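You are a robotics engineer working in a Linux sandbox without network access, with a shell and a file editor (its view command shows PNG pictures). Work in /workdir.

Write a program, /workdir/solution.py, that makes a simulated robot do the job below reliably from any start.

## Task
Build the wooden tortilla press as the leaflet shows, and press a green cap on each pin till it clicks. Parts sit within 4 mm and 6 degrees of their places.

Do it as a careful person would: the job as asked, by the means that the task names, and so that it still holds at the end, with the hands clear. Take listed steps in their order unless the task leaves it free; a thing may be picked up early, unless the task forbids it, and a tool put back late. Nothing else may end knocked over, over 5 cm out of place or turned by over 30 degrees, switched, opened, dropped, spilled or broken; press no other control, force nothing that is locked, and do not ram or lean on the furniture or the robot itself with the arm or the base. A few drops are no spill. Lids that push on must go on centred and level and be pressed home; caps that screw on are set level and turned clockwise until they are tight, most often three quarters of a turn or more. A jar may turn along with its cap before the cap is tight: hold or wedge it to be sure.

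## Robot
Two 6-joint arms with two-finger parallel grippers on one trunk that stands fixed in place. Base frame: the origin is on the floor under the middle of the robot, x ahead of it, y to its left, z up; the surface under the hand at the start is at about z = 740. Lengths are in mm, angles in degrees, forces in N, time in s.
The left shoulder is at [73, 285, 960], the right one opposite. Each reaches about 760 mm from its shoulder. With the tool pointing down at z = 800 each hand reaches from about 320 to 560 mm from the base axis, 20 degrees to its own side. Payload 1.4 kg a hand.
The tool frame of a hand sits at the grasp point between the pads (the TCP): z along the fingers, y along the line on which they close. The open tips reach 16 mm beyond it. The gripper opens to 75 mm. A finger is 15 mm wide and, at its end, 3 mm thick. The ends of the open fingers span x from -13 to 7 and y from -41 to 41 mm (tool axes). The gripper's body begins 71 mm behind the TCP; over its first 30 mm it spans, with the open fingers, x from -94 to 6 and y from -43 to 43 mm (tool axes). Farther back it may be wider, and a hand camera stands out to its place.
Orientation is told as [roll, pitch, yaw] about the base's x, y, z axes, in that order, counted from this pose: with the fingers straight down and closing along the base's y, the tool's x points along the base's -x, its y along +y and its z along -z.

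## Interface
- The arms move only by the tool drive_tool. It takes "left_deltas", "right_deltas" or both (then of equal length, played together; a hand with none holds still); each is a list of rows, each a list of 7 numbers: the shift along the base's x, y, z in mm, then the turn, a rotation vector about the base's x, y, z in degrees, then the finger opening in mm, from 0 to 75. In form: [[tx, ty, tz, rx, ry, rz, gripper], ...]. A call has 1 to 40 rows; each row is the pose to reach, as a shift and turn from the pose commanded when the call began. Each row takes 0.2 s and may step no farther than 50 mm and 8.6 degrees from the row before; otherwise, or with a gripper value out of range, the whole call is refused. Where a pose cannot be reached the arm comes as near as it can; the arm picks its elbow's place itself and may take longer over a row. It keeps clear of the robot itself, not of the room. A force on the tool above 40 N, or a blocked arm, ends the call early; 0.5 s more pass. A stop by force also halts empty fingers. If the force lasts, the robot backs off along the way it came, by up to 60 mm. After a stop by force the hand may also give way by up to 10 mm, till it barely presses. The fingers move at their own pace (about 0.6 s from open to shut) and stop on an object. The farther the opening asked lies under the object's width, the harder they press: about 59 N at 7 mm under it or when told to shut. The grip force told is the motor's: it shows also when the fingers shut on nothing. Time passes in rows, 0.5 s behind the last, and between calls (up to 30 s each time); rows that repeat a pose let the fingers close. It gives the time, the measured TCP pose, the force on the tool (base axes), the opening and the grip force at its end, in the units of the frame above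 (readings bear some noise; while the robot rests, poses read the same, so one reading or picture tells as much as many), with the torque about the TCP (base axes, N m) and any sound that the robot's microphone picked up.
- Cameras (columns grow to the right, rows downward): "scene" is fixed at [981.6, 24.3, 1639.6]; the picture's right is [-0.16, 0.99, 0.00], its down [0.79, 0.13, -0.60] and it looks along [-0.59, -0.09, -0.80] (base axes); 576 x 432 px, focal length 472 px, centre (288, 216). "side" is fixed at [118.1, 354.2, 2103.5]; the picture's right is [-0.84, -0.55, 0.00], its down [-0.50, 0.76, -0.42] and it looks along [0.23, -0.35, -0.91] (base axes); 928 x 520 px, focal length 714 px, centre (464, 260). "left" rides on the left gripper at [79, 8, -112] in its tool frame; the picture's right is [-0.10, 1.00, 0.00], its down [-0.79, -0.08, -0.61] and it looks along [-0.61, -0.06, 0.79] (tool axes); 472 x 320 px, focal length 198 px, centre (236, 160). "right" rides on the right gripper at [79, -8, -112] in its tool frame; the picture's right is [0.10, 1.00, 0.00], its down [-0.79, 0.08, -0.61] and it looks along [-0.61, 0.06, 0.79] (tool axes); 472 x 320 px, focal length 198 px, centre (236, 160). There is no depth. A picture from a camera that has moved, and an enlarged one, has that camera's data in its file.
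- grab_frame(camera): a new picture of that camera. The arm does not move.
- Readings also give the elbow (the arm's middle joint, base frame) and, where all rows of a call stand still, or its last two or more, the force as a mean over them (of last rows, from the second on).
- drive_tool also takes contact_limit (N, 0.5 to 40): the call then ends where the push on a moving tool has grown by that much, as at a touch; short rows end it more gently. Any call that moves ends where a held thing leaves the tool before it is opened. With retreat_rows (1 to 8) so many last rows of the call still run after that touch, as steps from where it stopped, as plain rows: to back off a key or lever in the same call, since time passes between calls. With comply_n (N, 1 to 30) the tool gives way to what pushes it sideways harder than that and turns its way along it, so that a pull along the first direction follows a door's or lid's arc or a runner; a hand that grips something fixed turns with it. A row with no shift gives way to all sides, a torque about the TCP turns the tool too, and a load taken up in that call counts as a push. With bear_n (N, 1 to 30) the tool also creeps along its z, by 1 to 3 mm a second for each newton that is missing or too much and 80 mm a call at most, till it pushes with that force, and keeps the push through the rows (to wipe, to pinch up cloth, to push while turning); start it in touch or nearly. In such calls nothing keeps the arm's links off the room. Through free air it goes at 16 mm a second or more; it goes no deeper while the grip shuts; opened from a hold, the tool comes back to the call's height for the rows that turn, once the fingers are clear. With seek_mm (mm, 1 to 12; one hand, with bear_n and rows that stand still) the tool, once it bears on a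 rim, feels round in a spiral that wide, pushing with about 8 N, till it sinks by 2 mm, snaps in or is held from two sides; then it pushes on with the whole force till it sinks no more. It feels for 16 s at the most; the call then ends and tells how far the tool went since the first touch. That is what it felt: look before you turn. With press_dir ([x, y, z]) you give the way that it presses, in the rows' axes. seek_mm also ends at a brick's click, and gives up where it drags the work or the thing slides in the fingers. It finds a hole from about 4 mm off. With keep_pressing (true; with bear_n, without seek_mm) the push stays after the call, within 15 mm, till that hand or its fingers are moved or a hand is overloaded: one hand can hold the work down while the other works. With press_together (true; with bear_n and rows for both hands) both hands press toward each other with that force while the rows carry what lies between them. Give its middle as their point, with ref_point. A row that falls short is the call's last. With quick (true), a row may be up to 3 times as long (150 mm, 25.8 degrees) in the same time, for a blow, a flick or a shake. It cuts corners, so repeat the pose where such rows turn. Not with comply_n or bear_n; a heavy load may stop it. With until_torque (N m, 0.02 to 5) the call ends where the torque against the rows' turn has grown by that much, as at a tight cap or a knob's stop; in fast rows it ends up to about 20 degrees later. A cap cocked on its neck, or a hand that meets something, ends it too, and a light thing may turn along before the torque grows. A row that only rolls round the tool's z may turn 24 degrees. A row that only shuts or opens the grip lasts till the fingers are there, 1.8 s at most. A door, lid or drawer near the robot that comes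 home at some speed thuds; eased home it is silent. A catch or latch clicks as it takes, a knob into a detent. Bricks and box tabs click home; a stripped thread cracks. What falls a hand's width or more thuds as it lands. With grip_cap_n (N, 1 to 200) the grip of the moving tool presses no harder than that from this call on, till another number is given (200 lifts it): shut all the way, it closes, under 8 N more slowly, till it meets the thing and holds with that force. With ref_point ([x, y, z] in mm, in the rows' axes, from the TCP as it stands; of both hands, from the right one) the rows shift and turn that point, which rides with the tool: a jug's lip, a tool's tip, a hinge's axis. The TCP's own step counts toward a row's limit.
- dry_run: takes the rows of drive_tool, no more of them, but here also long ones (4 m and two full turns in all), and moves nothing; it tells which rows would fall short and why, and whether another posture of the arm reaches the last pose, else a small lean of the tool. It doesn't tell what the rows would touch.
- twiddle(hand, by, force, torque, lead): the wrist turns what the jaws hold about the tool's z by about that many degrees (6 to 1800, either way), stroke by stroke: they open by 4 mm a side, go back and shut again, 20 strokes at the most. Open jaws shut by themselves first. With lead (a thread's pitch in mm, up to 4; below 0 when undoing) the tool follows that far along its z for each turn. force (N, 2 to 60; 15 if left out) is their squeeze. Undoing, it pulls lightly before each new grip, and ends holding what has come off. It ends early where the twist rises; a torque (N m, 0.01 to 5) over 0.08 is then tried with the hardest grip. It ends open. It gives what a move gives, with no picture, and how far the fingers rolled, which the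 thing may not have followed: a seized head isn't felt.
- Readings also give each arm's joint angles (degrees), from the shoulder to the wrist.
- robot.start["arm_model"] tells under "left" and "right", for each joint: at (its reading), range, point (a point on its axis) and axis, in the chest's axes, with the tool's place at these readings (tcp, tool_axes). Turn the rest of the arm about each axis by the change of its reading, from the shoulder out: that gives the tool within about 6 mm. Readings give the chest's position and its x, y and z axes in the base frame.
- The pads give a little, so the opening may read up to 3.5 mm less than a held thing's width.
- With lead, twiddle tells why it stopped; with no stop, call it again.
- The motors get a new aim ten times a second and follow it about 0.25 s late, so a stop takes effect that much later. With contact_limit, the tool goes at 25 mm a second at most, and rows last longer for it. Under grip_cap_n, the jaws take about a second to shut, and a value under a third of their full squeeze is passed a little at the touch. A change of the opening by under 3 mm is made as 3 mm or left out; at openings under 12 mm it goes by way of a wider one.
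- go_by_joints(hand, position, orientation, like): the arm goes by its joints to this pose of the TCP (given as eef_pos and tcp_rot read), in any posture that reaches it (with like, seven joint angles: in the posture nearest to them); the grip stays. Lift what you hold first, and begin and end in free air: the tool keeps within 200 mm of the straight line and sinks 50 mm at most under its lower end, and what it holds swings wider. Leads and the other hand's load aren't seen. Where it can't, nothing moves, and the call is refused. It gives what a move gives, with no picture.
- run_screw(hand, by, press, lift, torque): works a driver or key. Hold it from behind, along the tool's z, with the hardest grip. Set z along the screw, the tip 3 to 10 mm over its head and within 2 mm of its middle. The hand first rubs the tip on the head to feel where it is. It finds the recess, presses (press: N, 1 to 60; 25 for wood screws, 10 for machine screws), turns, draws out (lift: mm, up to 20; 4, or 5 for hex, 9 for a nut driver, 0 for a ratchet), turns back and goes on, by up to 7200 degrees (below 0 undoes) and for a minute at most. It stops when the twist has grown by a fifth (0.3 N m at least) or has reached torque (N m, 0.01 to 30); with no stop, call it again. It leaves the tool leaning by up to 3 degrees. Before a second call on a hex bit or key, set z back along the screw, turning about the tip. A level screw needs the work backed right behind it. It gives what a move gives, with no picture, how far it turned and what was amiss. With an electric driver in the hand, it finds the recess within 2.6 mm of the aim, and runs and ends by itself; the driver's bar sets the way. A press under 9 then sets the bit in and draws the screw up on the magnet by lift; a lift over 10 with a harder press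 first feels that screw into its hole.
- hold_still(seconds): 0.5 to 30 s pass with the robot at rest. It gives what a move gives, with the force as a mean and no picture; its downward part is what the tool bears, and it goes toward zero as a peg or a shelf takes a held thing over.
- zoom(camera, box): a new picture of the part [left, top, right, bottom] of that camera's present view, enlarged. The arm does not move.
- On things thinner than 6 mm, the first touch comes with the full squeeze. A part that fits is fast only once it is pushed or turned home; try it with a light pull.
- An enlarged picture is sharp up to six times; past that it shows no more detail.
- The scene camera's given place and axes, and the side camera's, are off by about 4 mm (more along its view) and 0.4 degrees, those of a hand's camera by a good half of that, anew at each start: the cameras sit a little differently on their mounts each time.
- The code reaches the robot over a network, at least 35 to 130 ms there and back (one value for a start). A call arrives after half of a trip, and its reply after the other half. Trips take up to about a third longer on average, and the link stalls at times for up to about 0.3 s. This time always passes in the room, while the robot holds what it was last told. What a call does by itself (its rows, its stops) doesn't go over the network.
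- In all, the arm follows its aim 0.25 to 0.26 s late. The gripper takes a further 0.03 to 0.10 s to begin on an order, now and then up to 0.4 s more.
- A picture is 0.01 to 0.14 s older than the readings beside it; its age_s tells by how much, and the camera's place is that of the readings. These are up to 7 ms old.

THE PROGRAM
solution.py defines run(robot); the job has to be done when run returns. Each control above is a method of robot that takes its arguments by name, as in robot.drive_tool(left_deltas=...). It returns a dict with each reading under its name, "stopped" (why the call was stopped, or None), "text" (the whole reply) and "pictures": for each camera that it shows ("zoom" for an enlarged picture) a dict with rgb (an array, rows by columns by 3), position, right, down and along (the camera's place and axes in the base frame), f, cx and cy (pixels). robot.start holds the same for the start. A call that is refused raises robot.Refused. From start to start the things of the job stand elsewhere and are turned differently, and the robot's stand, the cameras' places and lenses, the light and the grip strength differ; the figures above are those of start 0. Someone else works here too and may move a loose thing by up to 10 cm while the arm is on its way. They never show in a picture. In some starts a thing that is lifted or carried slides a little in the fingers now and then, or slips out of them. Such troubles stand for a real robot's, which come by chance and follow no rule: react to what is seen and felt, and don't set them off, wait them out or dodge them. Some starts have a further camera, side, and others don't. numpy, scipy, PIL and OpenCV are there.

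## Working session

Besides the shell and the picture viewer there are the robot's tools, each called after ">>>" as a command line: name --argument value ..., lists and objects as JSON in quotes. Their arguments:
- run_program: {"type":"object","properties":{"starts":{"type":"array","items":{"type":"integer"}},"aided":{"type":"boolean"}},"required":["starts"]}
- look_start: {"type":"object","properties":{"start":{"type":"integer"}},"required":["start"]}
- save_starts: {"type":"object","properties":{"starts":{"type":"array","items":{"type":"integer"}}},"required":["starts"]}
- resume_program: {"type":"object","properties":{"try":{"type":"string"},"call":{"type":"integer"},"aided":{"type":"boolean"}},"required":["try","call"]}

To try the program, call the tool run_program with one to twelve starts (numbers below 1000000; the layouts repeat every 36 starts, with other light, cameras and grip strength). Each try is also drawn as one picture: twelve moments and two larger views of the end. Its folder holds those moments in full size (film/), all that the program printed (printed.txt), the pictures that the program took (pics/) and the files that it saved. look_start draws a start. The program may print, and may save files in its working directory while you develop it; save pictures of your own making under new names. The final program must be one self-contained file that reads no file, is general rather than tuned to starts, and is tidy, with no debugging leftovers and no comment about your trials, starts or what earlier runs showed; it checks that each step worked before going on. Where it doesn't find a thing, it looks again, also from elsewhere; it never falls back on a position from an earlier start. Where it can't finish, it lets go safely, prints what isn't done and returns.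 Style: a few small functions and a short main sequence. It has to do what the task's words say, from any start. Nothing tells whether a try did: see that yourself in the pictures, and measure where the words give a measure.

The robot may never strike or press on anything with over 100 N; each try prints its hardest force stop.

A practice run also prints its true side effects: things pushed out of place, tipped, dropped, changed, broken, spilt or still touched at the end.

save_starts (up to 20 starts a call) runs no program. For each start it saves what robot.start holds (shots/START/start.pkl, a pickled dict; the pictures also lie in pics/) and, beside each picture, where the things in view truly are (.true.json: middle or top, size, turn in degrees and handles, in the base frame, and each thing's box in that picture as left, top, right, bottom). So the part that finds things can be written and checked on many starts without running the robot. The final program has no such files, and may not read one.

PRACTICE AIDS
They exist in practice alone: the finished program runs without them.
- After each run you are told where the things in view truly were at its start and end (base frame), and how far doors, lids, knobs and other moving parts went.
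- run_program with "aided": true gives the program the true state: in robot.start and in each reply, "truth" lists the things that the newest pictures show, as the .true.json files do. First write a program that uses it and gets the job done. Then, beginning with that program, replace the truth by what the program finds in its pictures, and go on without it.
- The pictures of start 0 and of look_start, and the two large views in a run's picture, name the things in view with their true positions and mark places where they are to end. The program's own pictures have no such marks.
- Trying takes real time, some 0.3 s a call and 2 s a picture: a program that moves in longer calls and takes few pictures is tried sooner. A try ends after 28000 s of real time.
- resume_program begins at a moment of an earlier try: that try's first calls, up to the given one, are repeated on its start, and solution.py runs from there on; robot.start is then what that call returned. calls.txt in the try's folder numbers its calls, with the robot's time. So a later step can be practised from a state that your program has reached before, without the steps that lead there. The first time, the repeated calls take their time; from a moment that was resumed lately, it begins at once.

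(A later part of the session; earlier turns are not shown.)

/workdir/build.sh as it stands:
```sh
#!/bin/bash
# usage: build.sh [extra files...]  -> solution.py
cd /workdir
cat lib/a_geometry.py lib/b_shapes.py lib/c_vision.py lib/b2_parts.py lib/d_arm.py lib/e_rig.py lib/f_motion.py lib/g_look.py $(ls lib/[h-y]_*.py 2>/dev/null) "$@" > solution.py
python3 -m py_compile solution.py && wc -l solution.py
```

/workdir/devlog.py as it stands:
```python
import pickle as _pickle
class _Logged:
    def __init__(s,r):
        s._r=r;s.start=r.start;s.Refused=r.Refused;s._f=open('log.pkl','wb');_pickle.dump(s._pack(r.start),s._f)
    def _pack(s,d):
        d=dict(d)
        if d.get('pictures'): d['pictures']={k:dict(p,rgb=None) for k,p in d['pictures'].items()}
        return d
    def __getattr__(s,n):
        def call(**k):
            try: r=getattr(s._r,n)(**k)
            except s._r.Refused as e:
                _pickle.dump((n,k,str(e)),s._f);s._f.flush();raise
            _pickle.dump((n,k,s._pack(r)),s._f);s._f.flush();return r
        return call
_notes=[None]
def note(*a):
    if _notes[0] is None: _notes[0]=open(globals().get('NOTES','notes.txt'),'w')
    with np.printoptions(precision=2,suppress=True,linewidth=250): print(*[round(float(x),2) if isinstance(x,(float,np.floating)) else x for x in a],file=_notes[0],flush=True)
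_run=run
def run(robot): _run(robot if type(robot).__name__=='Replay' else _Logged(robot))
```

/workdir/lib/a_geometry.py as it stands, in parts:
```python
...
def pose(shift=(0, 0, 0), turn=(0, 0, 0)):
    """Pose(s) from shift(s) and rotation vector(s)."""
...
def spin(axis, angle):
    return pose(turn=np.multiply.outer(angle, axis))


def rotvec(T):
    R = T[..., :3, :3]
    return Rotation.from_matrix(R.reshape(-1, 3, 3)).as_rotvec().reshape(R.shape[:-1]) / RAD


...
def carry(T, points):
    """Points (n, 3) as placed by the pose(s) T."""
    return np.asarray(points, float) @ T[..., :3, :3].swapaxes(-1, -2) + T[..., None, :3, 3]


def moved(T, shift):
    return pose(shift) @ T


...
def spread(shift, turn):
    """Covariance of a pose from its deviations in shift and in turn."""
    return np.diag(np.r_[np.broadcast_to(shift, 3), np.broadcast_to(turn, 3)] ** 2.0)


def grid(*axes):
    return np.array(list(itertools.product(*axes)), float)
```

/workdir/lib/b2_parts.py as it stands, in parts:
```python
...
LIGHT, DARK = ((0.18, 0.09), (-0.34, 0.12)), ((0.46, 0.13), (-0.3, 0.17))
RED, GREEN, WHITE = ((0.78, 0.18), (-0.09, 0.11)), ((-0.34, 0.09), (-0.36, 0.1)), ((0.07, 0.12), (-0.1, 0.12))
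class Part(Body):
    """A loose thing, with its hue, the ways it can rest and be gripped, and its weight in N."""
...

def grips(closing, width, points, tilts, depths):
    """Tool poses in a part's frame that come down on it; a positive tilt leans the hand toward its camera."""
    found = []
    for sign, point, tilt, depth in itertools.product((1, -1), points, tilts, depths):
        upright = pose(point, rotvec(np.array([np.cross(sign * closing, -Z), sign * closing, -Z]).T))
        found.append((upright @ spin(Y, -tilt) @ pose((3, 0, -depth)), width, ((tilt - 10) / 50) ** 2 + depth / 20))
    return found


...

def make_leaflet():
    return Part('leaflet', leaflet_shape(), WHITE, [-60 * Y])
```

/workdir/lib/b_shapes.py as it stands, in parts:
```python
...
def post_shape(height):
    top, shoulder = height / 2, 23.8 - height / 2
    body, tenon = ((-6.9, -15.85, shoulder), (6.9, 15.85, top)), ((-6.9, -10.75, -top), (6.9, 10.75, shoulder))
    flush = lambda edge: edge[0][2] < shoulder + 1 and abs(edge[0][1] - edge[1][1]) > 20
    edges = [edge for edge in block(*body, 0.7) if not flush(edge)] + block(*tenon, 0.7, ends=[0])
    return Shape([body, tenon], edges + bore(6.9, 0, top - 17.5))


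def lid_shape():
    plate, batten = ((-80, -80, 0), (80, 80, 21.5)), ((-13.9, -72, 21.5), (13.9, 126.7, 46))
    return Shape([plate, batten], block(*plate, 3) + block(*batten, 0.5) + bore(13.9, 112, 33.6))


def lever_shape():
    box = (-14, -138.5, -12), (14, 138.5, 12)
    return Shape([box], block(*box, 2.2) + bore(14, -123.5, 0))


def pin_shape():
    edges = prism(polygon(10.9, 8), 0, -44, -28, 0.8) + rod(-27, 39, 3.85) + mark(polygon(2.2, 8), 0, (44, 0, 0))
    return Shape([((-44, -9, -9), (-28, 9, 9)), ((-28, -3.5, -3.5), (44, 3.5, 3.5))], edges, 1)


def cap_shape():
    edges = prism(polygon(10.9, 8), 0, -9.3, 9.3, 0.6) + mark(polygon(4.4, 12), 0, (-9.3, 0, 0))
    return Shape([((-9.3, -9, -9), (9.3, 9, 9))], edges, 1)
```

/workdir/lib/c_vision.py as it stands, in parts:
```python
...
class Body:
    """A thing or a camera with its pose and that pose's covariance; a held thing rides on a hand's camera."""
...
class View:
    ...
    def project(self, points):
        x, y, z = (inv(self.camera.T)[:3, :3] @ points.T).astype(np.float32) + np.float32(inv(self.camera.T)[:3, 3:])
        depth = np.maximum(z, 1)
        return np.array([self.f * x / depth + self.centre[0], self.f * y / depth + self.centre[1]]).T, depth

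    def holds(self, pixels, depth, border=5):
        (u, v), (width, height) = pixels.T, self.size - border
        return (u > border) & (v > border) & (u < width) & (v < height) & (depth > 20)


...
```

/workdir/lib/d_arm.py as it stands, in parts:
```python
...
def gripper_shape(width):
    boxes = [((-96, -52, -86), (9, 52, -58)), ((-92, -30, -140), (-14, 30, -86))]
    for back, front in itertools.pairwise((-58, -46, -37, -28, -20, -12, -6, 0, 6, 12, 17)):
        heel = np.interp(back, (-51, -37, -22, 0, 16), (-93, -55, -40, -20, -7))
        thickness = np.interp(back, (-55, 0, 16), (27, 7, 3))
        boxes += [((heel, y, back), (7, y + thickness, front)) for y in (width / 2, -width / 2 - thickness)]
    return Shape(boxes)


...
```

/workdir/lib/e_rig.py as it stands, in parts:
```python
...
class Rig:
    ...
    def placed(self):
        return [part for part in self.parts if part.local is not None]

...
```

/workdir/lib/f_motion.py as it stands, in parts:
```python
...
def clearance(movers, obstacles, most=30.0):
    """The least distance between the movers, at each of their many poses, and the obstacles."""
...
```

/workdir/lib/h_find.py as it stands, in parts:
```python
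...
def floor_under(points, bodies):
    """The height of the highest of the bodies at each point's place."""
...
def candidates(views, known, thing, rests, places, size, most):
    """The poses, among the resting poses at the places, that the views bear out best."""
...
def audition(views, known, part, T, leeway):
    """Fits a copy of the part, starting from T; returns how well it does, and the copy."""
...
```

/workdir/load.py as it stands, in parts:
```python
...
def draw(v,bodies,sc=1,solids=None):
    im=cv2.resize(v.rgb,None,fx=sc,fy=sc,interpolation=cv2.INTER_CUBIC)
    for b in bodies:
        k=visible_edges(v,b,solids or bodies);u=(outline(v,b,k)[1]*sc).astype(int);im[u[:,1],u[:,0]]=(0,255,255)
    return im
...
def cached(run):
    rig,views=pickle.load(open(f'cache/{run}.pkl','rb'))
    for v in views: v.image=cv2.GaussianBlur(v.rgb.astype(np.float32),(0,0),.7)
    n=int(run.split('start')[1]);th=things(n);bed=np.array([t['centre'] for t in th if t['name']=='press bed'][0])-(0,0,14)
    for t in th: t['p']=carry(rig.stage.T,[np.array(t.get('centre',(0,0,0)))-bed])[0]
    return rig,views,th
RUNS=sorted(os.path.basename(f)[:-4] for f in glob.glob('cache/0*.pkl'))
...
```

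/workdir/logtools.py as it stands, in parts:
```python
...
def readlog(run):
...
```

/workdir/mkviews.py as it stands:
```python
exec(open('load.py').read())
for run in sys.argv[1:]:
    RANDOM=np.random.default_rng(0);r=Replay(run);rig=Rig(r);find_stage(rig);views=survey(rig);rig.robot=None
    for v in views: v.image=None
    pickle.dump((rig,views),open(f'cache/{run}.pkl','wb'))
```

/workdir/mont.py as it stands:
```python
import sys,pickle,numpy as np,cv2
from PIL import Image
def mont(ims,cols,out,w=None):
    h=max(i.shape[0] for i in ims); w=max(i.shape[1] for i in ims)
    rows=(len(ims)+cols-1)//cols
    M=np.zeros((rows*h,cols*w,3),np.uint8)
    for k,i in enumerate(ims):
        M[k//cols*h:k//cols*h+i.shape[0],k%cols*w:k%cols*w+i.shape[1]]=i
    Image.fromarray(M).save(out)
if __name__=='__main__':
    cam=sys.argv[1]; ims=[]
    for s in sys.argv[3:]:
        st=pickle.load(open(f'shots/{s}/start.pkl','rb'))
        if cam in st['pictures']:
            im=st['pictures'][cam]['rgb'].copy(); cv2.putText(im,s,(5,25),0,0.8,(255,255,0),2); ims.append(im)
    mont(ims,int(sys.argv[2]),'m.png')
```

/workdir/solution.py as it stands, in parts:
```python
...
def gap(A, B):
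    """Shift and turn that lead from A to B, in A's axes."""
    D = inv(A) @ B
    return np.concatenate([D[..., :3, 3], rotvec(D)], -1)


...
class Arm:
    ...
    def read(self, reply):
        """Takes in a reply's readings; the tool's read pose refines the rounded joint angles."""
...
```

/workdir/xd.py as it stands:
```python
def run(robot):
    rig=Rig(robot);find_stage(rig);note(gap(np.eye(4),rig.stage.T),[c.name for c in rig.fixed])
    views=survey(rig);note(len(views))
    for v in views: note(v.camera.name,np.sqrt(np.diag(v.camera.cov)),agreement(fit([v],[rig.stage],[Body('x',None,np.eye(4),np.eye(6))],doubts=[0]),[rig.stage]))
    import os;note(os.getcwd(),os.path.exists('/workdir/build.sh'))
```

>>> run_program --starts '[36,37,44,46,48,49,50,51,52,53]' --aided true

```text
start 36: the program ran to its end; ended at 44 s after 40 calls; force stops 0; side effects: none; picture: runs/016_start36/film.png
truly, at the start (base frame, mm): short post middle [323.0, -274.0, 789.0], turned -169.0 degrees; short post middle [625.0, -337.0, 789.0], turned -86.0 degrees; tall post middle [381.0, -235.0, 802.0], turned -84.0 degrees; tall post middle [625.0, -265.0, 802.0], turned 90.0 degrees; press lid middle [545.0, 231.0, 775.0], turned 5.0 degrees; press lever middle [387.0, -24.0, 764.0], turned -90.0 degrees; hinge pin middle [485.0, -305.0, 762.0], turned -90.0 degrees; hinge pin middle [485.0, -375.0, 762.0], turned -90.0 degrees; pin cap middle [386.0, -305.0, 762.0], turned -90.0 degrees; pin cap middle [386.0, -375.0, 762.0], turned -90.0 degrees; tortilla press work board middle [477.0, -95.0, 753.0], turned -90.0 degrees; press bed middle [542.0, -95.0, 766.0], turned -90.0 degrees; folded teal t-shirt middle [463.0, -668.0, 771.0], turned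 -89.0 degrees; folded white t-shirt middle [461.0, -665.0, 750.0], turned -91.0 degrees
truly, at the end (base frame, mm): short post middle [323.0, -274.0, 789.0], turned -169.0 degrees; short post middle [625.0, -337.0, 789.0], turned -86.0 degrees; tall post middle [381.0, -235.0, 802.0], turned -84.0 degrees; tall post middle [625.0, -265.0, 802.0], turned 90.0 degrees; press lid middle [545.0, 231.0, 775.0], turned 5.0 degrees; press lever middle [387.0, -24.0, 764.0], turned -90.0 degrees; hinge pin middle [485.0, -305.0, 762.0], turned -90.0 degrees; hinge pin middle [485.0, -375.0, 762.0], turned -90.0 degrees; pin cap middle [386.0, -305.0, 762.0], turned -90.0 degrees; pin cap middle [386.0, -375.0, 762.0], turned -90.0 degrees; folded teal t-shirt middle [463.0, -668.0, 771.0], turned -89.0 degrees; folded white t-shirt middle [461.0, -665.0, 750.0], turned -91.0 degrees

start 37: the program crashed; ended at 0 s after 1 calls; force stops 0; side effects: none; picture: runs/016_start37/film.png
truly, at the start (base frame, mm): short post middle [354.0, -271.0, 789.0], turned -167.0 degrees; short post middle [486.0, -121.0, 789.0], turned -13.0 degrees; tall post middle [437.0, -303.0, 802.0], turned -121.0 degrees; tall post middle [498.0, -361.0, 790.0], turned 146.0 degrees; press lid middle [532.0, 345.0, 775.0], turned -103.0 degrees; press lever middle [337.0, 126.0, 764.0], turned -90.0 degrees; hinge pin middle [435.0, -155.0, 762.0], turned -90.0 degrees; hinge pin middle [435.0, -225.0, 762.0], turned -90.0 degrees; pin cap middle [336.0, -155.0, 762.0], turned -90.0 degrees; pin cap middle [336.0, -225.0, 762.0], turned -90.0 degrees; tortilla press work board middle [427.0, 55.0, 753.0], turned -90.0 degrees; press bed middle [492.0, 55.0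, 766.0], turned -90.0 degrees; folded teal t-shirt middle [413.0, -518.0, 771.0], turned -89.0 degrees; folded white t-shirt middle [411.0, -515.0, 750.0], turned -91.0 degrees
truly, at the end (base frame, mm): short post middle [354.0, -271.0, 789.0], turned -167.0 degrees; short post middle [486.0, -121.0, 789.0], turned -13.0 degrees; tall post middle [437.0, -303.0, 802.0], turned -121.0 degrees; tall post middle [498.0, -361.0, 790.0], turned 146.0 degrees; press lid middle [532.0, 345.0, 775.0], turned -103.0 degrees; press lever middle [337.0, 126.0, 764.0], turned -90.0 degrees; hinge pin middle [435.0, -155.0, 762.0], turned -90.0 degrees; hinge pin middle [435.0, -225.0, 762.0], turned -90.0 degrees; pin cap middle [336.0, -155.0, 762.0], turned -90.0 degrees; pin cap middle [336.0, -225.0, 762.0], turned -90.0 degrees; tortilla press work board middle [427.0, 55.0, 753.0], turned -90.0 degrees; press bed middle [492.0, 55.0, 766.0], turned -90.0 degrees; folded teal t-shirt middle [413.0, -518.0, 771.0], turned -89.0 degrees; folded white t-shirt middle [411.0, -515.0, 750.0], turned -91.0 degrees
Traceback (most recent call last):
  File "solution.py", line 981, in run
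    def run(robot): _run(robot if type(robot).__name__=='Replay' else _Logged(robot))
                    ~~~~^^^^^^^^^^^^^^^^^^^^^^^^^^^^^^^^^^^^^^^^^^^^^^^^^^^^^^^^^^^^^
  File "solution.py", line 957, in run
    rig=Rig(robot);find_stage(rig);note(gap(np.eye(4),rig.stage.T),[c.name for c in rig.fixed])
                   ~~~~~~~~~~^^^^^
  File "solution.py", line 925, in find_stage
    rig.drive({arm: steps(arm, arm.aim, PARKED + (swing, 0, 0, 0, 0, 0)) for arm in rig.arms})
    ~~~~~~~~~^^^^^^^^^^^^^^^^^^^^^^^^^^^^^^^^^^^^^^^^^^^^^^^^^^^^^^^^^^^^^^^^^^^^^^^^^^^^^^^^^
  File "solution.py", line 618, in drive
    reply = self.take(self.robot.drive_tool(**rows, **options))
                      ~~~~~~~~~~~~~~~~~~~~~^^^^^^^^^^^^^^^^^^^
  File "solution.py", line 971, in call
    try: r=getattr(s._r,n)(**k)
           ~~~~~~~~~~~~~~~^^^^^
Refused: 75.1 is not a number from 0 to 75

start 44: the program crashed; ended at 0 s after 1 calls; force stops 0; side effects: none; picture: runs/016_start44/film.png
truly, at the start (base frame, mm): short post middle [475.0, -434.0, 789.0], turned 21.0 degrees; short post middle [396.0, -213.0, 789.0], turned 28.0 degrees; tall post middle [562.0, -462.0, 790.0], turned 3.0 degrees; tall post middle [418.0, -441.0, 802.0], turned -21.0 degrees; press lid middle [538.0, 251.0, 775.0], turned -109.0 degrees; press lever middle [317.0, 171.0, 764.0], turned -78.0 degrees; hinge pin middle [435.0, -255.0, 762.0], turned -90.0 degrees; hinge pin middle [435.0, -325.0, 762.0], turned -90.0 degrees; pin cap middle [336.0, -255.0, 762.0], turned -90.0 degrees; pin cap middle [336.0, -325.0, 762.0], turned -90.0 degrees; tortilla press work board middle [427.0, -45.0, 753.0], turned -90.0 degrees; press bed middle [492.0, -45.0, 766.0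], turned -90.0 degrees; folded teal t-shirt middle [413.0, -618.0, 771.0], turned -89.0 degrees; folded white t-shirt middle [411.0, -615.0, 750.0], turned -91.0 degrees
truly, at the end (base frame, mm): short post middle [475.0, -434.0, 789.0], turned 21.0 degrees; short post middle [396.0, -213.0, 789.0], turned 28.0 degrees; tall post middle [562.0, -462.0, 790.0], turned 3.0 degrees; tall post middle [418.0, -441.0, 802.0], turned -21.0 degrees; press lid middle [538.0, 251.0, 775.0], turned -109.0 degrees; press lever middle [317.0, 171.0, 764.0], turned -78.0 degrees; hinge pin middle [435.0, -255.0, 762.0], turned -90.0 degrees; hinge pin middle [435.0, -325.0, 762.0], turned -90.0 degrees; pin cap middle [336.0, -255.0, 762.0], turned -90.0 degrees; pin cap middle [336.0, -325.0, 762.0], turned -90.0 degrees; tortilla press work board middle [427.0, -45.0, 753.0], turned -90.0 degrees; press bed middle [492.0, -45.0, 766.0], turned -90.0 degrees; folded teal t-shirt middle [413.0, -618.0, 771.0], turned -89.0 degrees; folded white t-shirt middle [411.0, -615.0, 750.0], turned -91.0 degrees
Traceback (most recent call last):
  File "solution.py", line 981, in run
    def run(robot): _run(robot if type(robot).__name__=='Replay' else _Logged(robot))
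                    ~~~~^^^^^^^^^^^^^^^^^^^^^^^^^^^^^^^^^^^^^^^^^^^^^^^^^^^^^^^^^^^^^
  File "solution.py", line 957, in run
    rig=Rig(robot);find_stage(rig);note(gap(np.eye(4),rig.stage.T),[c.name for c in rig.fixed])
                   ~~~~~~~~~~^^^^^
  File "solution.py", line 925, in find_stage
    rig.drive({arm: steps(arm, arm.aim, PARKED + (swing, 0, 0, 0, 0, 0)) for arm in rig.arms})
    ~~~~~~~~~^^^^^^^^^^^^^^^^^^^^^^^^^^^^^^^^^^^^^^^^^^^^^^^^^^^^^^^^^^^^^^^^^^^^^^^^^^^^^^^^^
  File "solution.py", line 618, in drive
    reply = self.take(self.robot.drive_tool(**rows, **options))
                      ~~~~~~~~~~~~~~~~~~~~~^^^^^^^^^^^^^^^^^^^
  File "solution.py", line 971, in call
    try: r=getattr(s._r,n)(**k)
           ~~~~~~~~~~~~~~~^^^^^
Refused: 75.1 is not a number from 0 to 75

start 46: the program crashed; ended at 0 s after 1 calls; force stops 0; side effects: none; picture: runs/016_start46/film.png
truly, at the start (base frame, mm): short post middle [397.0, -374.0, 789.0], turned 154.0 degrees; short post middle [441.0, -379.0, 789.0], turned -101.0 degrees; tall post middle [579.0, -247.0, 756.0], turned -106.0 degrees; tall post middle [561.0, -403.0, 790.0], turned -177.0 degrees; press lid middle [396.0, 283.0, 775.0], turned 95.0 degrees; press lever middle [260.0, -12.0, 764.0], turned 103.0 degrees; hinge pin middle [385.0, -205.0, 762.0], turned -90.0 degrees; hinge pin middle [385.0, -275.0, 762.0], turned -90.0 degrees; pin cap middle [286.0, -205.0, 762.0], turned -90.0 degrees; pin cap middle [286.0, -275.0, 762.0], turned -90.0 degrees; tortilla press work board middle [377.0, 5.0, 753.0], turned -90.0 degrees; folded teal t-shirt middle [363.0, -568.0, 771.0], turned -89.0 degrees; press bed middle [442.0, 5.0, 766.0], turned -90.0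 degrees; folded white t-shirt middle [361.0, -565.0, 750.0], turned -91.0 degrees; leaflet middle [677.0, 90.0, 873.0], turned -90.0 degrees
truly, at the end (base frame, mm): short post middle [397.0, -374.0, 789.0], turned 154.0 degrees; short post middle [441.0, -379.0, 789.0], turned -101.0 degrees; tall post middle [579.0, -247.0, 756.0], turned -106.0 degrees; tall post middle [561.0, -403.0, 790.0], turned -177.0 degrees; press lid middle [396.0, 283.0, 775.0], turned 95.0 degrees; press lever middle [260.0, -12.0, 764.0], turned 103.0 degrees; hinge pin middle [385.0, -205.0, 762.0], turned -90.0 degrees; hinge pin middle [385.0, -275.0, 762.0], turned -90.0 degrees; pin cap middle [286.0, -205.0, 762.0], turned -90.0 degrees; pin cap middle [286.0, -275.0, 762.0], turned -90.0 degrees; tortilla press work board middle [377.0, 5.0, 753.0], turned -90.0 degrees; folded teal t-shirt middle [363.0, -568.0, 771.0], turned -89.0 degrees; press bed middle [442.0, 5.0, 766.0], turned -90.0 degrees; folded white t-shirt middle [361.0, -565.0, 750.0], turned -91.0 degrees; leaflet middle [677.0, 90.0, 873.0], turned -90.0 degrees
Traceback (most recent call last):
  File "solution.py", line 981, in run
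    def run(robot): _run(robot if type(robot).__name__=='Replay' else _Logged(robot))
                    ~~~~^^^^^^^^^^^^^^^^^^^^^^^^^^^^^^^^^^^^^^^^^^^^^^^^^^^^^^^^^^^^^
  File "solution.py", line 957, in run
    rig=Rig(robot);find_stage(rig);note(gap(np.eye(4),rig.stage.T),[c.name for c in rig.fixed])
                   ~~~~~~~~~~^^^^^
  File "solution.py", line 925, in find_stage
    rig.drive({arm: steps(arm, arm.aim, PARKED + (swing, 0, 0, 0, 0, 0)) for arm in rig.arms})
    ~~~~~~~~~^^^^^^^^^^^^^^^^^^^^^^^^^^^^^^^^^^^^^^^^^^^^^^^^^^^^^^^^^^^^^^^^^^^^^^^^^^^^^^^^^
  File "solution.py", line 618, in drive
    reply = self.take(self.robot.drive_tool(**rows, **options))
                      ~~~~~~~~~~~~~~~~~~~~~^^^^^^^^^^^^^^^^^^^
  File "solution.py", line 971, in call
    try: r=getattr(s._r,n)(**k)
           ~~~~~~~~~~~~~~~^^^^^
Refused: 75.1 is not a number from 0 to 75

start 48: the program crashed; ended at 0 s after 1 calls; force stops 0; side effects: none; picture: runs/016_start48/film.png
truly, at the start (base frame, mm): short post middle [339.0, -207.0, 789.0], turned -167.0 degrees; short post middle [633.0, -260.0, 747.0], turned 75.0 degrees; tall post middle [607.0, -23.0, 790.0], turned -58.0 degrees; tall post middle [606.0, -463.0, 790.0], turned -31.0 degrees; press lid middle [491.0, 237.0, 775.0], turned 78.0 degrees; press lever middle [314.0, 47.0, 764.0], turned -99.0 degrees; hinge pin middle [435.0, -255.0, 762.0], turned -90.0 degrees; hinge pin middle [435.0, -325.0, 762.0], turned -90.0 degrees; pin cap middle [336.0, -255.0, 762.0], turned -90.0 degrees; pin cap middle [336.0, -325.0, 762.0], turned -90.0 degrees; tortilla press work board middle [427.0, -45.0, 753.0], turned -90.0 degrees; press bed middle [492.0, -45.0, 766.0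], turned -90.0 degrees; folded teal t-shirt middle [413.0, -618.0, 771.0], turned -89.0 degrees
truly, at the end (base frame, mm): short post middle [339.0, -207.0, 789.0], turned -167.0 degrees; short post middle [633.0, -260.0, 747.0], turned 75.0 degrees; tall post middle [607.0, -23.0, 790.0], turned -58.0 degrees; tall post middle [606.0, -463.0, 790.0], turned -31.0 degrees; press lid middle [491.0, 237.0, 775.0], turned 78.0 degrees; press lever middle [314.0, 47.0, 764.0], turned -99.0 degrees; hinge pin middle [435.0, -255.0, 762.0], turned -90.0 degrees; hinge pin middle [435.0, -325.0, 762.0], turned -90.0 degrees; pin cap middle [336.0, -255.0, 762.0], turned -90.0 degrees; pin cap middle [336.0, -325.0, 762.0], turned -90.0 degrees; tortilla press work board middle [427.0, -45.0, 753.0], turned -90.0 degrees; press bed middle [492.0, -45.0, 766.0], turned -90.0 degrees; folded teal t-shirt middle [413.0, -618.0, 771.0], turned -89.0 degrees
Traceback (most recent call last):
  File "solution.py", line 981, in run
    def run(robot): _run(robot if type(robot).__name__=='Replay' else _Logged(robot))
                    ~~~~^^^^^^^^^^^^^^^^^^^^^^^^^^^^^^^^^^^^^^^^^^^^^^^^^^^^^^^^^^^^^
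  File "solution.py", line 957, in run
    rig=Rig(robot);find_stage(rig);note(gap(np.eye(4),rig.stage.T),[c.name for c in rig.fixed])
                   ~~~~~~~~~~^^^^^
  File "solution.py", line 925, in find_stage
    rig.drive({arm: steps(arm, arm.aim, PARKED + (swing, 0, 0, 0, 0, 0)) for arm in rig.arms})
    ~~~~~~~~~^^^^^^^^^^^^^^^^^^^^^^^^^^^^^^^^^^^^^^^^^^^^^^^^^^^^^^^^^^^^^^^^^^^^^^^^^^^^^^^^^
  File "solution.py", line 618, in drive
    reply = self.take(self.robot.drive_tool(**rows, **options))
                      ~~~~~~~~~~~~~~~~~~~~~^^^^^^^^^^^^^^^^^^^
  File "solution.py", line 971, in call
    try: r=getattr(s._r,n)(**k)
           ~~~~~~~~~~~~~~~^^^^^
Refused: 75.1 is not a number from 0 to 75

start 49: the program ran to its end; ended at 41 s after 40 calls; force stops 0; side effects: none; picture: runs/016_start49/film.png
truly, at the start (base frame, mm): short post middle [333.0, -228.0, 789.0], turned -9.0 degrees; short post middle [291.0, 108.0, 789.0], turned -151.0 degrees; tall post middle [379.0, 146.0, 802.0], turned 86.0 degrees; tall post middle [281.0, -170.0, 802.0], turned -97.0 degrees; press lid middle [529.0, 434.0, 775.0], turned 159.0 degrees; press lever middle [279.0, 283.0, 764.0], turned -91.0 degrees; hinge pin middle [435.0, -55.0, 762.0], turned -90.0 degrees; hinge pin middle [435.0, -125.0, 762.0], turned -90.0 degrees; pin cap middle [337.0, -55.0, 762.0], turned -90.0 degrees; pin cap middle [337.0, -125.0, 762.0], turned -90.0 degrees; folded teal t-shirt middle [413.0, -418.0, 771.0], turned -89.0 degrees; folded white t-shirt middle [411.0, -415.0, 750.0], turned -91.0 degrees; tortilla press work board middle [427.0, 155.0, 753.0], turned -90.0 degrees; press bed middle [492.0, 155.0, 766.0], turned -90.0 degrees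; yellow t-shirt middle [660.0, -401.0, 768.0], its own corners (two of the hem, then the upper outer ends) [[597.0, -383.0, 742.0], [626.0, -470.0, 742.0], [656.0, -497.0, 741.0], [616.0, -319.0, 741.0]], the middle of its top edge [760.0, -422.0, 742.0], 20% lying open
truly, at the end (base frame, mm): short post middle [333.0, -228.0, 789.0], turned -9.0 degrees; short post middle [291.0, 108.0, 789.0], turned -151.0 degrees; tall post middle [379.0, 146.0, 802.0], turned 86.0 degrees; tall post middle [281.0, -170.0, 802.0], turned -97.0 degrees; press lid middle [529.0, 434.0, 775.0], turned 159.0 degrees; press lever middle [279.0, 283.0, 764.0], turned -91.0 degrees; hinge pin middle [435.0, -55.0, 762.0], turned -90.0 degrees; hinge pin middle [435.0, -125.0, 762.0], turned -90.0 degrees; pin cap middle [337.0, -55.0, 762.0], turned -90.0 degrees; pin cap middle [337.0, -125.0, 762.0], turned -90.0 degrees; folded teal t-shirt middle [413.0, -418.0, 771.0], turned -89.0 degrees; folded white t-shirt middle [411.0, -415.0, 750.0], turned -91.0 degrees; tortilla press work board middle [427.0, 155.0, 753.0], turned -90.0 degrees; press bed middle [492.0, 155.0, 766.0], turned -90.0 degrees

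start 50: the program ran to its end; ended at 39 s after 40 calls; force stops 0; side effects: none; picture: runs/016_start50/film.png
truly, at the start (base frame, mm): short post middle [632.0, -393.0, 747.0], turned -70.0 degrees; short post middle [377.0, -216.0, 789.0], turned -34.0 degrees; tall post middle [272.0, -253.0, 802.0], turned 51.0 degrees; tall post middle [585.0, -347.0, 802.0], turned 175.0 degrees; press lid middle [520.0, 203.0, 775.0], turned -9.0 degrees; press lever middle [337.0, 27.0, 764.0], turned -90.0 degrees; hinge pin middle [435.0, -255.0, 762.0], turned -90.0 degrees; hinge pin middle [435.0, -325.0, 762.0], turned -90.0 degrees; pin cap middle [337.0, -255.0, 762.0], turned -90.0 degrees; pin cap middle [337.0, -325.0, 762.0], turned -90.0 degrees; tortilla press work board middle [427.0, -45.0, 753.0], turned -90.0 degrees; press bed middle [492.0, -45.0, 766.0], turned -90.0 degrees; folded teal t-shirt middle [413.0, -618.0, 771.0], turned -89.0 degrees; folded white t-shirt middle [411.0, -615.0, 750.0], turned -91.0 degrees
truly, at the end (base frame, mm): short post middle [632.0, -393.0, 747.0], turned -70.0 degrees; short post middle [377.0, -216.0, 789.0], turned -34.0 degrees; tall post middle [272.0, -253.0, 802.0], turned 51.0 degrees; tall post middle [585.0, -347.0, 802.0], turned 175.0 degrees; press lid middle [520.0, 203.0, 775.0], turned -9.0 degrees; press lever middle [337.0, 27.0, 764.0], turned -90.0 degrees; hinge pin middle [435.0, -255.0, 762.0], turned -90.0 degrees; hinge pin middle [435.0, -325.0, 762.0], turned -90.0 degrees; pin cap middle [337.0, -255.0, 762.0], turned -90.0 degrees; pin cap middle [337.0, -325.0, 762.0], turned -90.0 degrees; folded teal t-shirt middle [413.0, -618.0, 771.0], turned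 -89.0 degrees; folded white t-shirt middle [411.0, -615.0, 750.0], turned -91.0 degrees

start 51: the program ran to its end; ended at 41 s after 40 calls; force stops 0; side effects: none; picture: runs/016_start51/film.png
truly, at the start (base frame, mm): short post middle [587.0, -440.0, 789.0], turned -95.0 degrees; short post middle [409.0, -422.0, 789.0], turned 29.0 degrees; tall post middle [655.0, -343.0, 747.0], turned -87.0 degrees; tall post middle [292.0, -200.0, 802.0], turned -121.0 degrees; press lid middle [494.0, 266.0, 775.0], turned -132.0 degrees; press lever middle [302.0, 120.0, 764.0], turned -79.0 degrees; hinge pin middle [435.0, -255.0, 762.0], turned -90.0 degrees; hinge pin middle [435.0, -325.0, 762.0], turned -90.0 degrees; pin cap middle [336.0, -255.0, 762.0], turned -90.0 degrees; pin cap middle [336.0, -325.0, 762.0], turned -90.0 degrees; tortilla press work board middle [427.0, -45.0, 753.0], turned -90.0 degrees; press bed middle [492.0, -45.0, 766.0], turned -90.0 degrees; folded teal t-shirt middle [413.0, -618.0, 771.0], turned -89.0 degrees; folded white t-shirt middle [411.0, -615.0, 750.0], turned -91.0 degrees
truly, at the end (base frame, mm): short post middle [587.0, -440.0, 789.0], turned -95.0 degrees; short post middle [409.0, -422.0, 789.0], turned 29.0 degrees; tall post middle [655.0, -343.0, 747.0], turned -87.0 degrees; tall post middle [292.0, -200.0, 802.0], turned -121.0 degrees; press lid middle [494.0, 266.0, 775.0], turned -132.0 degrees; press lever middle [302.0, 120.0, 764.0], turned -79.0 degrees; hinge pin middle [435.0, -255.0, 762.0], turned -90.0 degrees; hinge pin middle [435.0, -325.0, 762.0], turned -90.0 degrees; pin cap middle [336.0, -255.0, 762.0], turned -90.0 degrees; pin cap middle [336.0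, -325.0, 762.0], turned -90.0 degrees; folded teal t-shirt middle [413.0, -618.0, 771.0], turned -89.0 degrees; folded white t-shirt middle [411.0, -615.0, 750.0], turned -91.0 degrees

start 52: the program ran to its end; ended at 43 s after 40 calls; force stops 0; side effects: none; picture: runs/016_start52/film.png
truly, at the start (base frame, mm): short post middle [489.0, -297.0, 789.0], turned 10.0 degrees; short post middle [581.0, -225.0, 789.0], turned -21.0 degrees; tall post middle [311.0, -294.0, 802.0], turned 155.0 degrees; tall post middle [495.0, -338.0, 802.0], turned 167.0 degrees; press lid middle [409.0, 341.0, 775.0], turned 162.0 degrees; press lever middle [316.0, 76.0, 764.0], turned 103.0 degrees; hinge pin middle [435.0, -155.0, 762.0], turned -90.0 degrees; hinge pin middle [435.0, -225.0, 762.0], turned -90.0 degrees; pin cap middle [336.0, -155.0, 762.0], turned -90.0 degrees; pin cap middle [336.0, -225.0, 762.0], turned -90.0 degrees; tortilla press work board middle [427.0, 55.0, 753.0], turned -90.0 degrees; press bed middle [492.0, 55.0, 766.0], turned -90.0 degrees; folded teal t-shirt middle [413.0, -518.0, 771.0], turned -89.0 degrees; folded white t-shirt middle [411.0, -515.0, 750.0], turned -91.0 degrees
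truly, at the end (base frame, mm): short post middle [489.0, -297.0, 789.0], turned 10.0 degrees; short post middle [581.0, -225.0, 789.0], turned -21.0 degrees; tall post middle [311.0, -294.0, 802.0], turned 155.0 degrees; tall post middle [495.0, -338.0, 802.0], turned 167.0 degrees; press lid middle [409.0, 341.0, 775.0], turned 162.0 degrees; press lever middle [316.0, 76.0, 764.0], turned 103.0 degrees; hinge pin middle [435.0, -155.0, 762.0], turned -90.0 degrees; hinge pin middle [435.0, -225.0, 762.0], turned -90.0 degrees; pin cap middle [336.0, -155.0, 762.0], turned -90.0 degrees; pin cap middle [336.0, -225.0, 762.0], turned -90.0 degrees; folded teal t-shirt middle [413.0, -518.0, 771.0], turned -89.0 degrees; folded white t-shirt middle [411.0, -515.0, 750.0], turned -91.0 degrees

start 53: the program ran to its end; ended at 44 s after 40 calls; force stops 0; side effects: none; picture: runs/016_start53/film.png
truly, at the start (base frame, mm): short post middle [723.0, -371.0, 756.0], turned 166.0 degrees; short post middle [426.0, -310.0, 789.0], turned -178.0 degrees; tall post middle [478.0, -365.0, 802.0], turned 9.0 degrees; tall post middle [526.0, -323.0, 802.0], turned -47.0 degrees; press lid middle [581.0, 273.0, 775.0], turned -85.0 degrees; press lever middle [333.0, 110.0, 764.0], turned 97.0 degrees; hinge pin middle [485.0, -205.0, 762.0], turned -90.0 degrees; hinge pin middle [485.0, -275.0, 762.0], turned -90.0 degrees; pin cap middle [386.0, -205.0, 762.0], turned -90.0 degrees; pin cap middle [386.0, -275.0, 762.0], turned -90.0 degrees; tortilla press work board middle [477.0, 5.0, 753.0], turned -90.0 degrees; folded teal t-shirt middle [463.0, -568.0, 771.0], turned -89.0 degrees; press bed middle [542.0, 5.0, 766.0], turned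 -90.0 degrees; folded white t-shirt middle [461.0, -565.0, 750.0], turned -91.0 degrees
truly, at the end (base frame, mm): short post middle [723.0, -371.0, 756.0], turned 166.0 degrees; short post middle [426.0, -310.0, 789.0], turned -178.0 degrees; tall post middle [478.0, -365.0, 802.0], turned 9.0 degrees; tall post middle [526.0, -323.0, 802.0], turned -47.0 degrees; press lid middle [581.0, 273.0, 775.0], turned -85.0 degrees; press lever middle [333.0, 110.0, 764.0], turned 97.0 degrees; hinge pin middle [485.0, -205.0, 762.0], turned -90.0 degrees; hinge pin middle [485.0, -275.0, 762.0], turned -90.0 degrees; pin cap middle [386.0, -205.0, 762.0], turned -90.0 degrees; pin cap middle [386.0, -275.0, 762.0], turned -90.0 degrees; folded teal t-shirt middle [463.0, -568.0, 771.0], turned -89.0 degrees; folded white t-shirt middle [461.0, -565.0, 750.0], turned -91.0 degrees
```

```bash
cd /workdir; ./build.sh xd.py devlog.py; cp solution.py /tmp/sol_survey.py; python3 mkviews.py 016_start36 016_start49 016_start50 016_start51 016_start52 016_start53 2>&1 | tail -3; ls cache; head -5 runs/016_start36/calls.txt; tail -3 runs/016_start36/calls.txt; python3 - <<'EOF'
exec(open('/workdir/load.py').read())
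for run in RUNS:
    if os.path.exists(f'cache/w{run}.pkl'):
        S,L=pickle.load(open(f'cache/w{run}.pkl','rb'));print(run,gap(S,L[0]))
s,L=readlog('016_start36');print(len(L));print(L[0][2]['text'][:1500])
EOF
```

```text
1145 solution.py
015_start38.pkl
015_start40.pkl
015_start42.pkl
015_start43.pkl
015_start45.pkl
015_start45.png
015_start47.pkl
015_start47.png
015_start75.pkl
015_start75.png
015_start77.pkl
015_start77.png
016_start36.pkl
016_start49.pkl
016_start50.pkl
016_start51.pkl
016_start52.pkl
016_start53.pkl
w015_start38.pkl
w015_start40.pkl
w015_start42.pkl
w015_start43.pkl
w015_start45.pkl
w015_start47.pkl
w015_start75.pkl
w015_start77.pkl
1 3.6 s drive_tool
2 3.6 s grab_frame
3 3.7 s grab_frame
4 6.1 s zoom
5 6.3 s zoom
38 39.3 s grab_frame
39 39.3 s zoom
40 43.7 s drive_tool
015_start38 [238.97 -88.61 124.4  154.6   -6.56  86.56]
015_start40 [263.58 110.8  124.49   7.18 119.81  -4.64]
015_start42 [ 260.07 -112.26  122.69    9.73  -60.71   13.2 ]
015_start43 [249.91 -87.81 124.22  -5.31 -59.8   -8.97]
015_start45 [271.49 -20.69 123.65  -1.24 -60.37  -2.42]
015_start47 [273.35 -99.5  124.03   4.08 -59.69   7.19]
015_start75 [289.71  45.36 123.94   1.06 -60.03   2.08]
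015_start77 [300.51  77.02 123.68   2.55 -59.78   4.44]
40
time: 3.6
left_eef_pos: [296.8, 408.4, 1038.9]
left_tcp_rot: [0.2, -19.1, 25.8]
left_force: [3.2, 0.4, 3.2]
left_moment: [-0.02, 0.06, 0.06]
left_width: 74.9
left_finger_force: 0.2
left_joint angles: [-24.4, -9.1, 0.0, 99.2, 70.8, 90.7, 1.3]
left_elbow: [40.0, 290.9, 1220.9]
right_eef_pos: [291.2, -408.6, 1030.3]
right_tcp_rot: [-0.4, -17.9, -24.4]
right_force: [-1.3, -0.4, -2.5]
right_moment: [0.01, 0.06, 0.07]
right_width: 74.9
right_finger_force: 0.1
right_joint angles: [-24.9, -9.5, 0.0, 101.3, 70.3, 90.2, -0.4]
right_elbow: [39.0, -290.1, 1220.1]
left joints allow a turn about the tool's z of: [120.0, -120.0]
right joints allow a turn about the tool's z of: [120.0, -120.0]
chest position: [-0.0, 0.0, 959.9]
chest axes: [[1.0, 0.0, 0.0], [0.0, 1.0, 0.0], [0.0, 0.0, 1.0]]
```

```bash
cd /workdir; python3 - <<'EOF'
import re
s=open('lib/b2_parts.py').read()
a=s.index('def grips(');b=s.index('def make_leaflet')
s=s[:a]+'''def grips(closing, down, width, points, tilts, reach):
    """Tool poses in a part's frame whose fingers reach that far down past a point, with their widths and costs.

    A positive tilt leans the hand toward its camera.
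    """
    ends, found = gripper_shape(0).skin[gripper_shape(0).skin[:, 2] > -1], []
    for sign, point, tilt in itertools.product((1, -1), points, tilts):
        axes = np.array([np.cross(sign * closing, down), sign * closing, down]).T
        T = pose(point, rotvec(axes)) @ spin(Y, -tilt) @ pose((3, 0, -8))
        found.append((moved(T, (reach - ((carry(T, ends) - point) @ down).max()) * down), width, ((tilt - 10) / 60) ** 2))
    return found


def all_round(ways, axis, step):
    return [(S @ T, *rest) for S in spin(axis, np.arange(0, 360, step)) for T, *rest in ways]


def make_post(name, height, hue):
    top, spots = [height / 2 * Z], np.outer((height / 2 - 18, 0, 20 - height / 2), Z)
    ways = grips(X, -Z, 14, top, range(-60, 61, 10), 26) + grips(Y, -Z, 32, top, range(-60, 61, 10), 26)
    flat = grips(Y, X, 32, spots, (-30, -15, 0, 15, 25, 35, 45), 5) + grips(X, Y, 14, spots, range(-30, 46, 15), 12)
    rests = [0 * X, 180 * X, 90 * X, -90 * X, 90 * Y, -90 * Y]
    return Part(name, post_shape(height), hue, rests, ways + all_round(flat, Z, 180), height / 350)


def make_lid():
    ways = grips(X, -Z, 28, [(0, y, 35) for y in (4, -12, 20)], range(-30, 51, 10), 10)
    return Part('lid', lid_shape(), DARK, [0 * X], ways, 4.0)


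def make_lever():
    ways = grips(X, -Z, 28, np.outer((0, -30, 30), Y), range(-30, 51, 10), 8)
    return Part('lever', lever_shape(), DARK, [0 * X, 90 * Y], all_round(ways, Y, 180) , 1.3)


def make_pin():
    ways = grips(Y, -Z, 20, [-39 * X], range(-10, 51, 10), 7.5)
    return Part('pin', pin_shape(), RED, [0 * X], all_round(ways, X, 45), 0.35)


def make_cap():
    ways = grips(Y, -Z, 20, [3 * X, 8 * X], range(-45, 46, 15), 7.5)
    return Part('cap', cap_shape(), GREEN, [0 * X, 90 * Y, -90 * Y], all_round(ways, X, 45), 0.1)


'''+s[b:]
open('lib/b2_parts.py','w').write(s)
s=open('lib/d_arm.py').read()
s=s.replace("0, 6, 12, 17)","0, 5, 10, 13, 16)")
open('lib/d_arm.py','w').write(s)
EOF
cat > t13.py <<'EOF'
exec(open('load.py').read())
rig,views,th=cached('015_start77');S,L=pickle.load(open('cache/w015_start77.pkl','rb'))
rig.parts=P=[make_leaflet(),make_lid(),make_lever(),make_pin(),make_pin(),make_cap(),make_cap()]+[make_post(*a) for a in [('tall',99.8,DARK)]*2+[('short',74.6,LIGHT)]*2]
for p,l in zip(P,L): p.local=l
print(P[9].T[:3,3],[t['p'] for t in th if 'short' in t['name']])
part=P[10];known=[rig.stage]+rig.placed();size=4
places=carry(S,[(0,-50,0)])[0]+grid(*(np.arange(-r,r,size) for r in (240,480)),[0]);places[:,2]=floor_under(places,[rig.stage]+rig.furniture);places=places[np.isfinite(places[:,2])]
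turned=(spin(Z,np.arange(0,360,part.yaw_step))[:,None]@part.rests).reshape(-1,4,4)
for T in candidates(views,known,part,turned,places,size,8):
    m,tr=audition(views,known,part,T,spread((size,size,2),(2,2,8)));print(T[:3,3],T[:3,2],tr.T[:3,3],m,clearance([Body('',part.shape,tr.T[None])],known))
EOF
python3 t13.py
```

```text
[ 506.84 -375.92  789.97] [array([ 506.72, -375.9 ,  789.  ]), array([ 443.73, -379.94,  789.  ])]
[569.53 188.12 758.9 ] [0.07 1.   0.  ] [572.19 188.51 758.39] 0.0 [-6.28]
[ 437.53 -367.88  789.3 ] [0. 0. 1.] [ 437.08 -368.91  792.12] 0.46557744580468213 [2.46]
[ 533.53 -191.88  758.9 ] [-0.98 -0.21  0.  ] [ 530.16 -194.13  753.82] 0.0 [-5.5]
[441.53 -51.88 767.85] [-0.07  1.    0.  ] [450.05 -54.8  778.09] 0.4630548283795949 [-0.44]
[ 529.53 -211.88  758.9 ] [-0.84  0.54  0.  ] [ 532.72 -214.74  753.27] 0.0 [-5.93]
[621.53 176.12 767.85] [-0.8 -0.6  0. ] [615.53 177.84 766.59] 0.0 [-3.3]
[581.53 192.12 767.85] [ 0.07 -1.    0.  ] [589.35 197.86 764.24] 0.0 [-8.46]
[ 521.53 -215.88  758.9 ] [-0.41  0.91  0.  ] [ 520.33 -227.26  750.56] 0.0 [-5.74]
```

```bash
cd /workdir; cat >> t13.py <<'EOF'
T=pose((443.7,-379.9,789.3),(0,0,[t for t in th if 'short' in t['name']][1]['yaw']+90));m,tr=audition(views,known,part,T,spread((size,size,2),(2,2,8)));print('true',m,gap(T,tr.T))
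ims=[]
for v in views:
    (u,),(d,)=v.project(T[None,:3,3])
    if v.holds(u[None],np.array([d]))[0]:
        h=70*v.f/d;M=np.array([[1,0,h-u[0]],[0,1,h-u[1]]])*(110/h);ims.append(cv2.warpAffine(draw(v,[tr],1,known+[tr]),M,(220,220)))
mont(ims,5,'m.png')
EOF
python3 t13.py | tail -1
```

```text
true 0.7710657394068898 [-0.21 -0.16  1.68 -0.2  -0.29  0.74]
```

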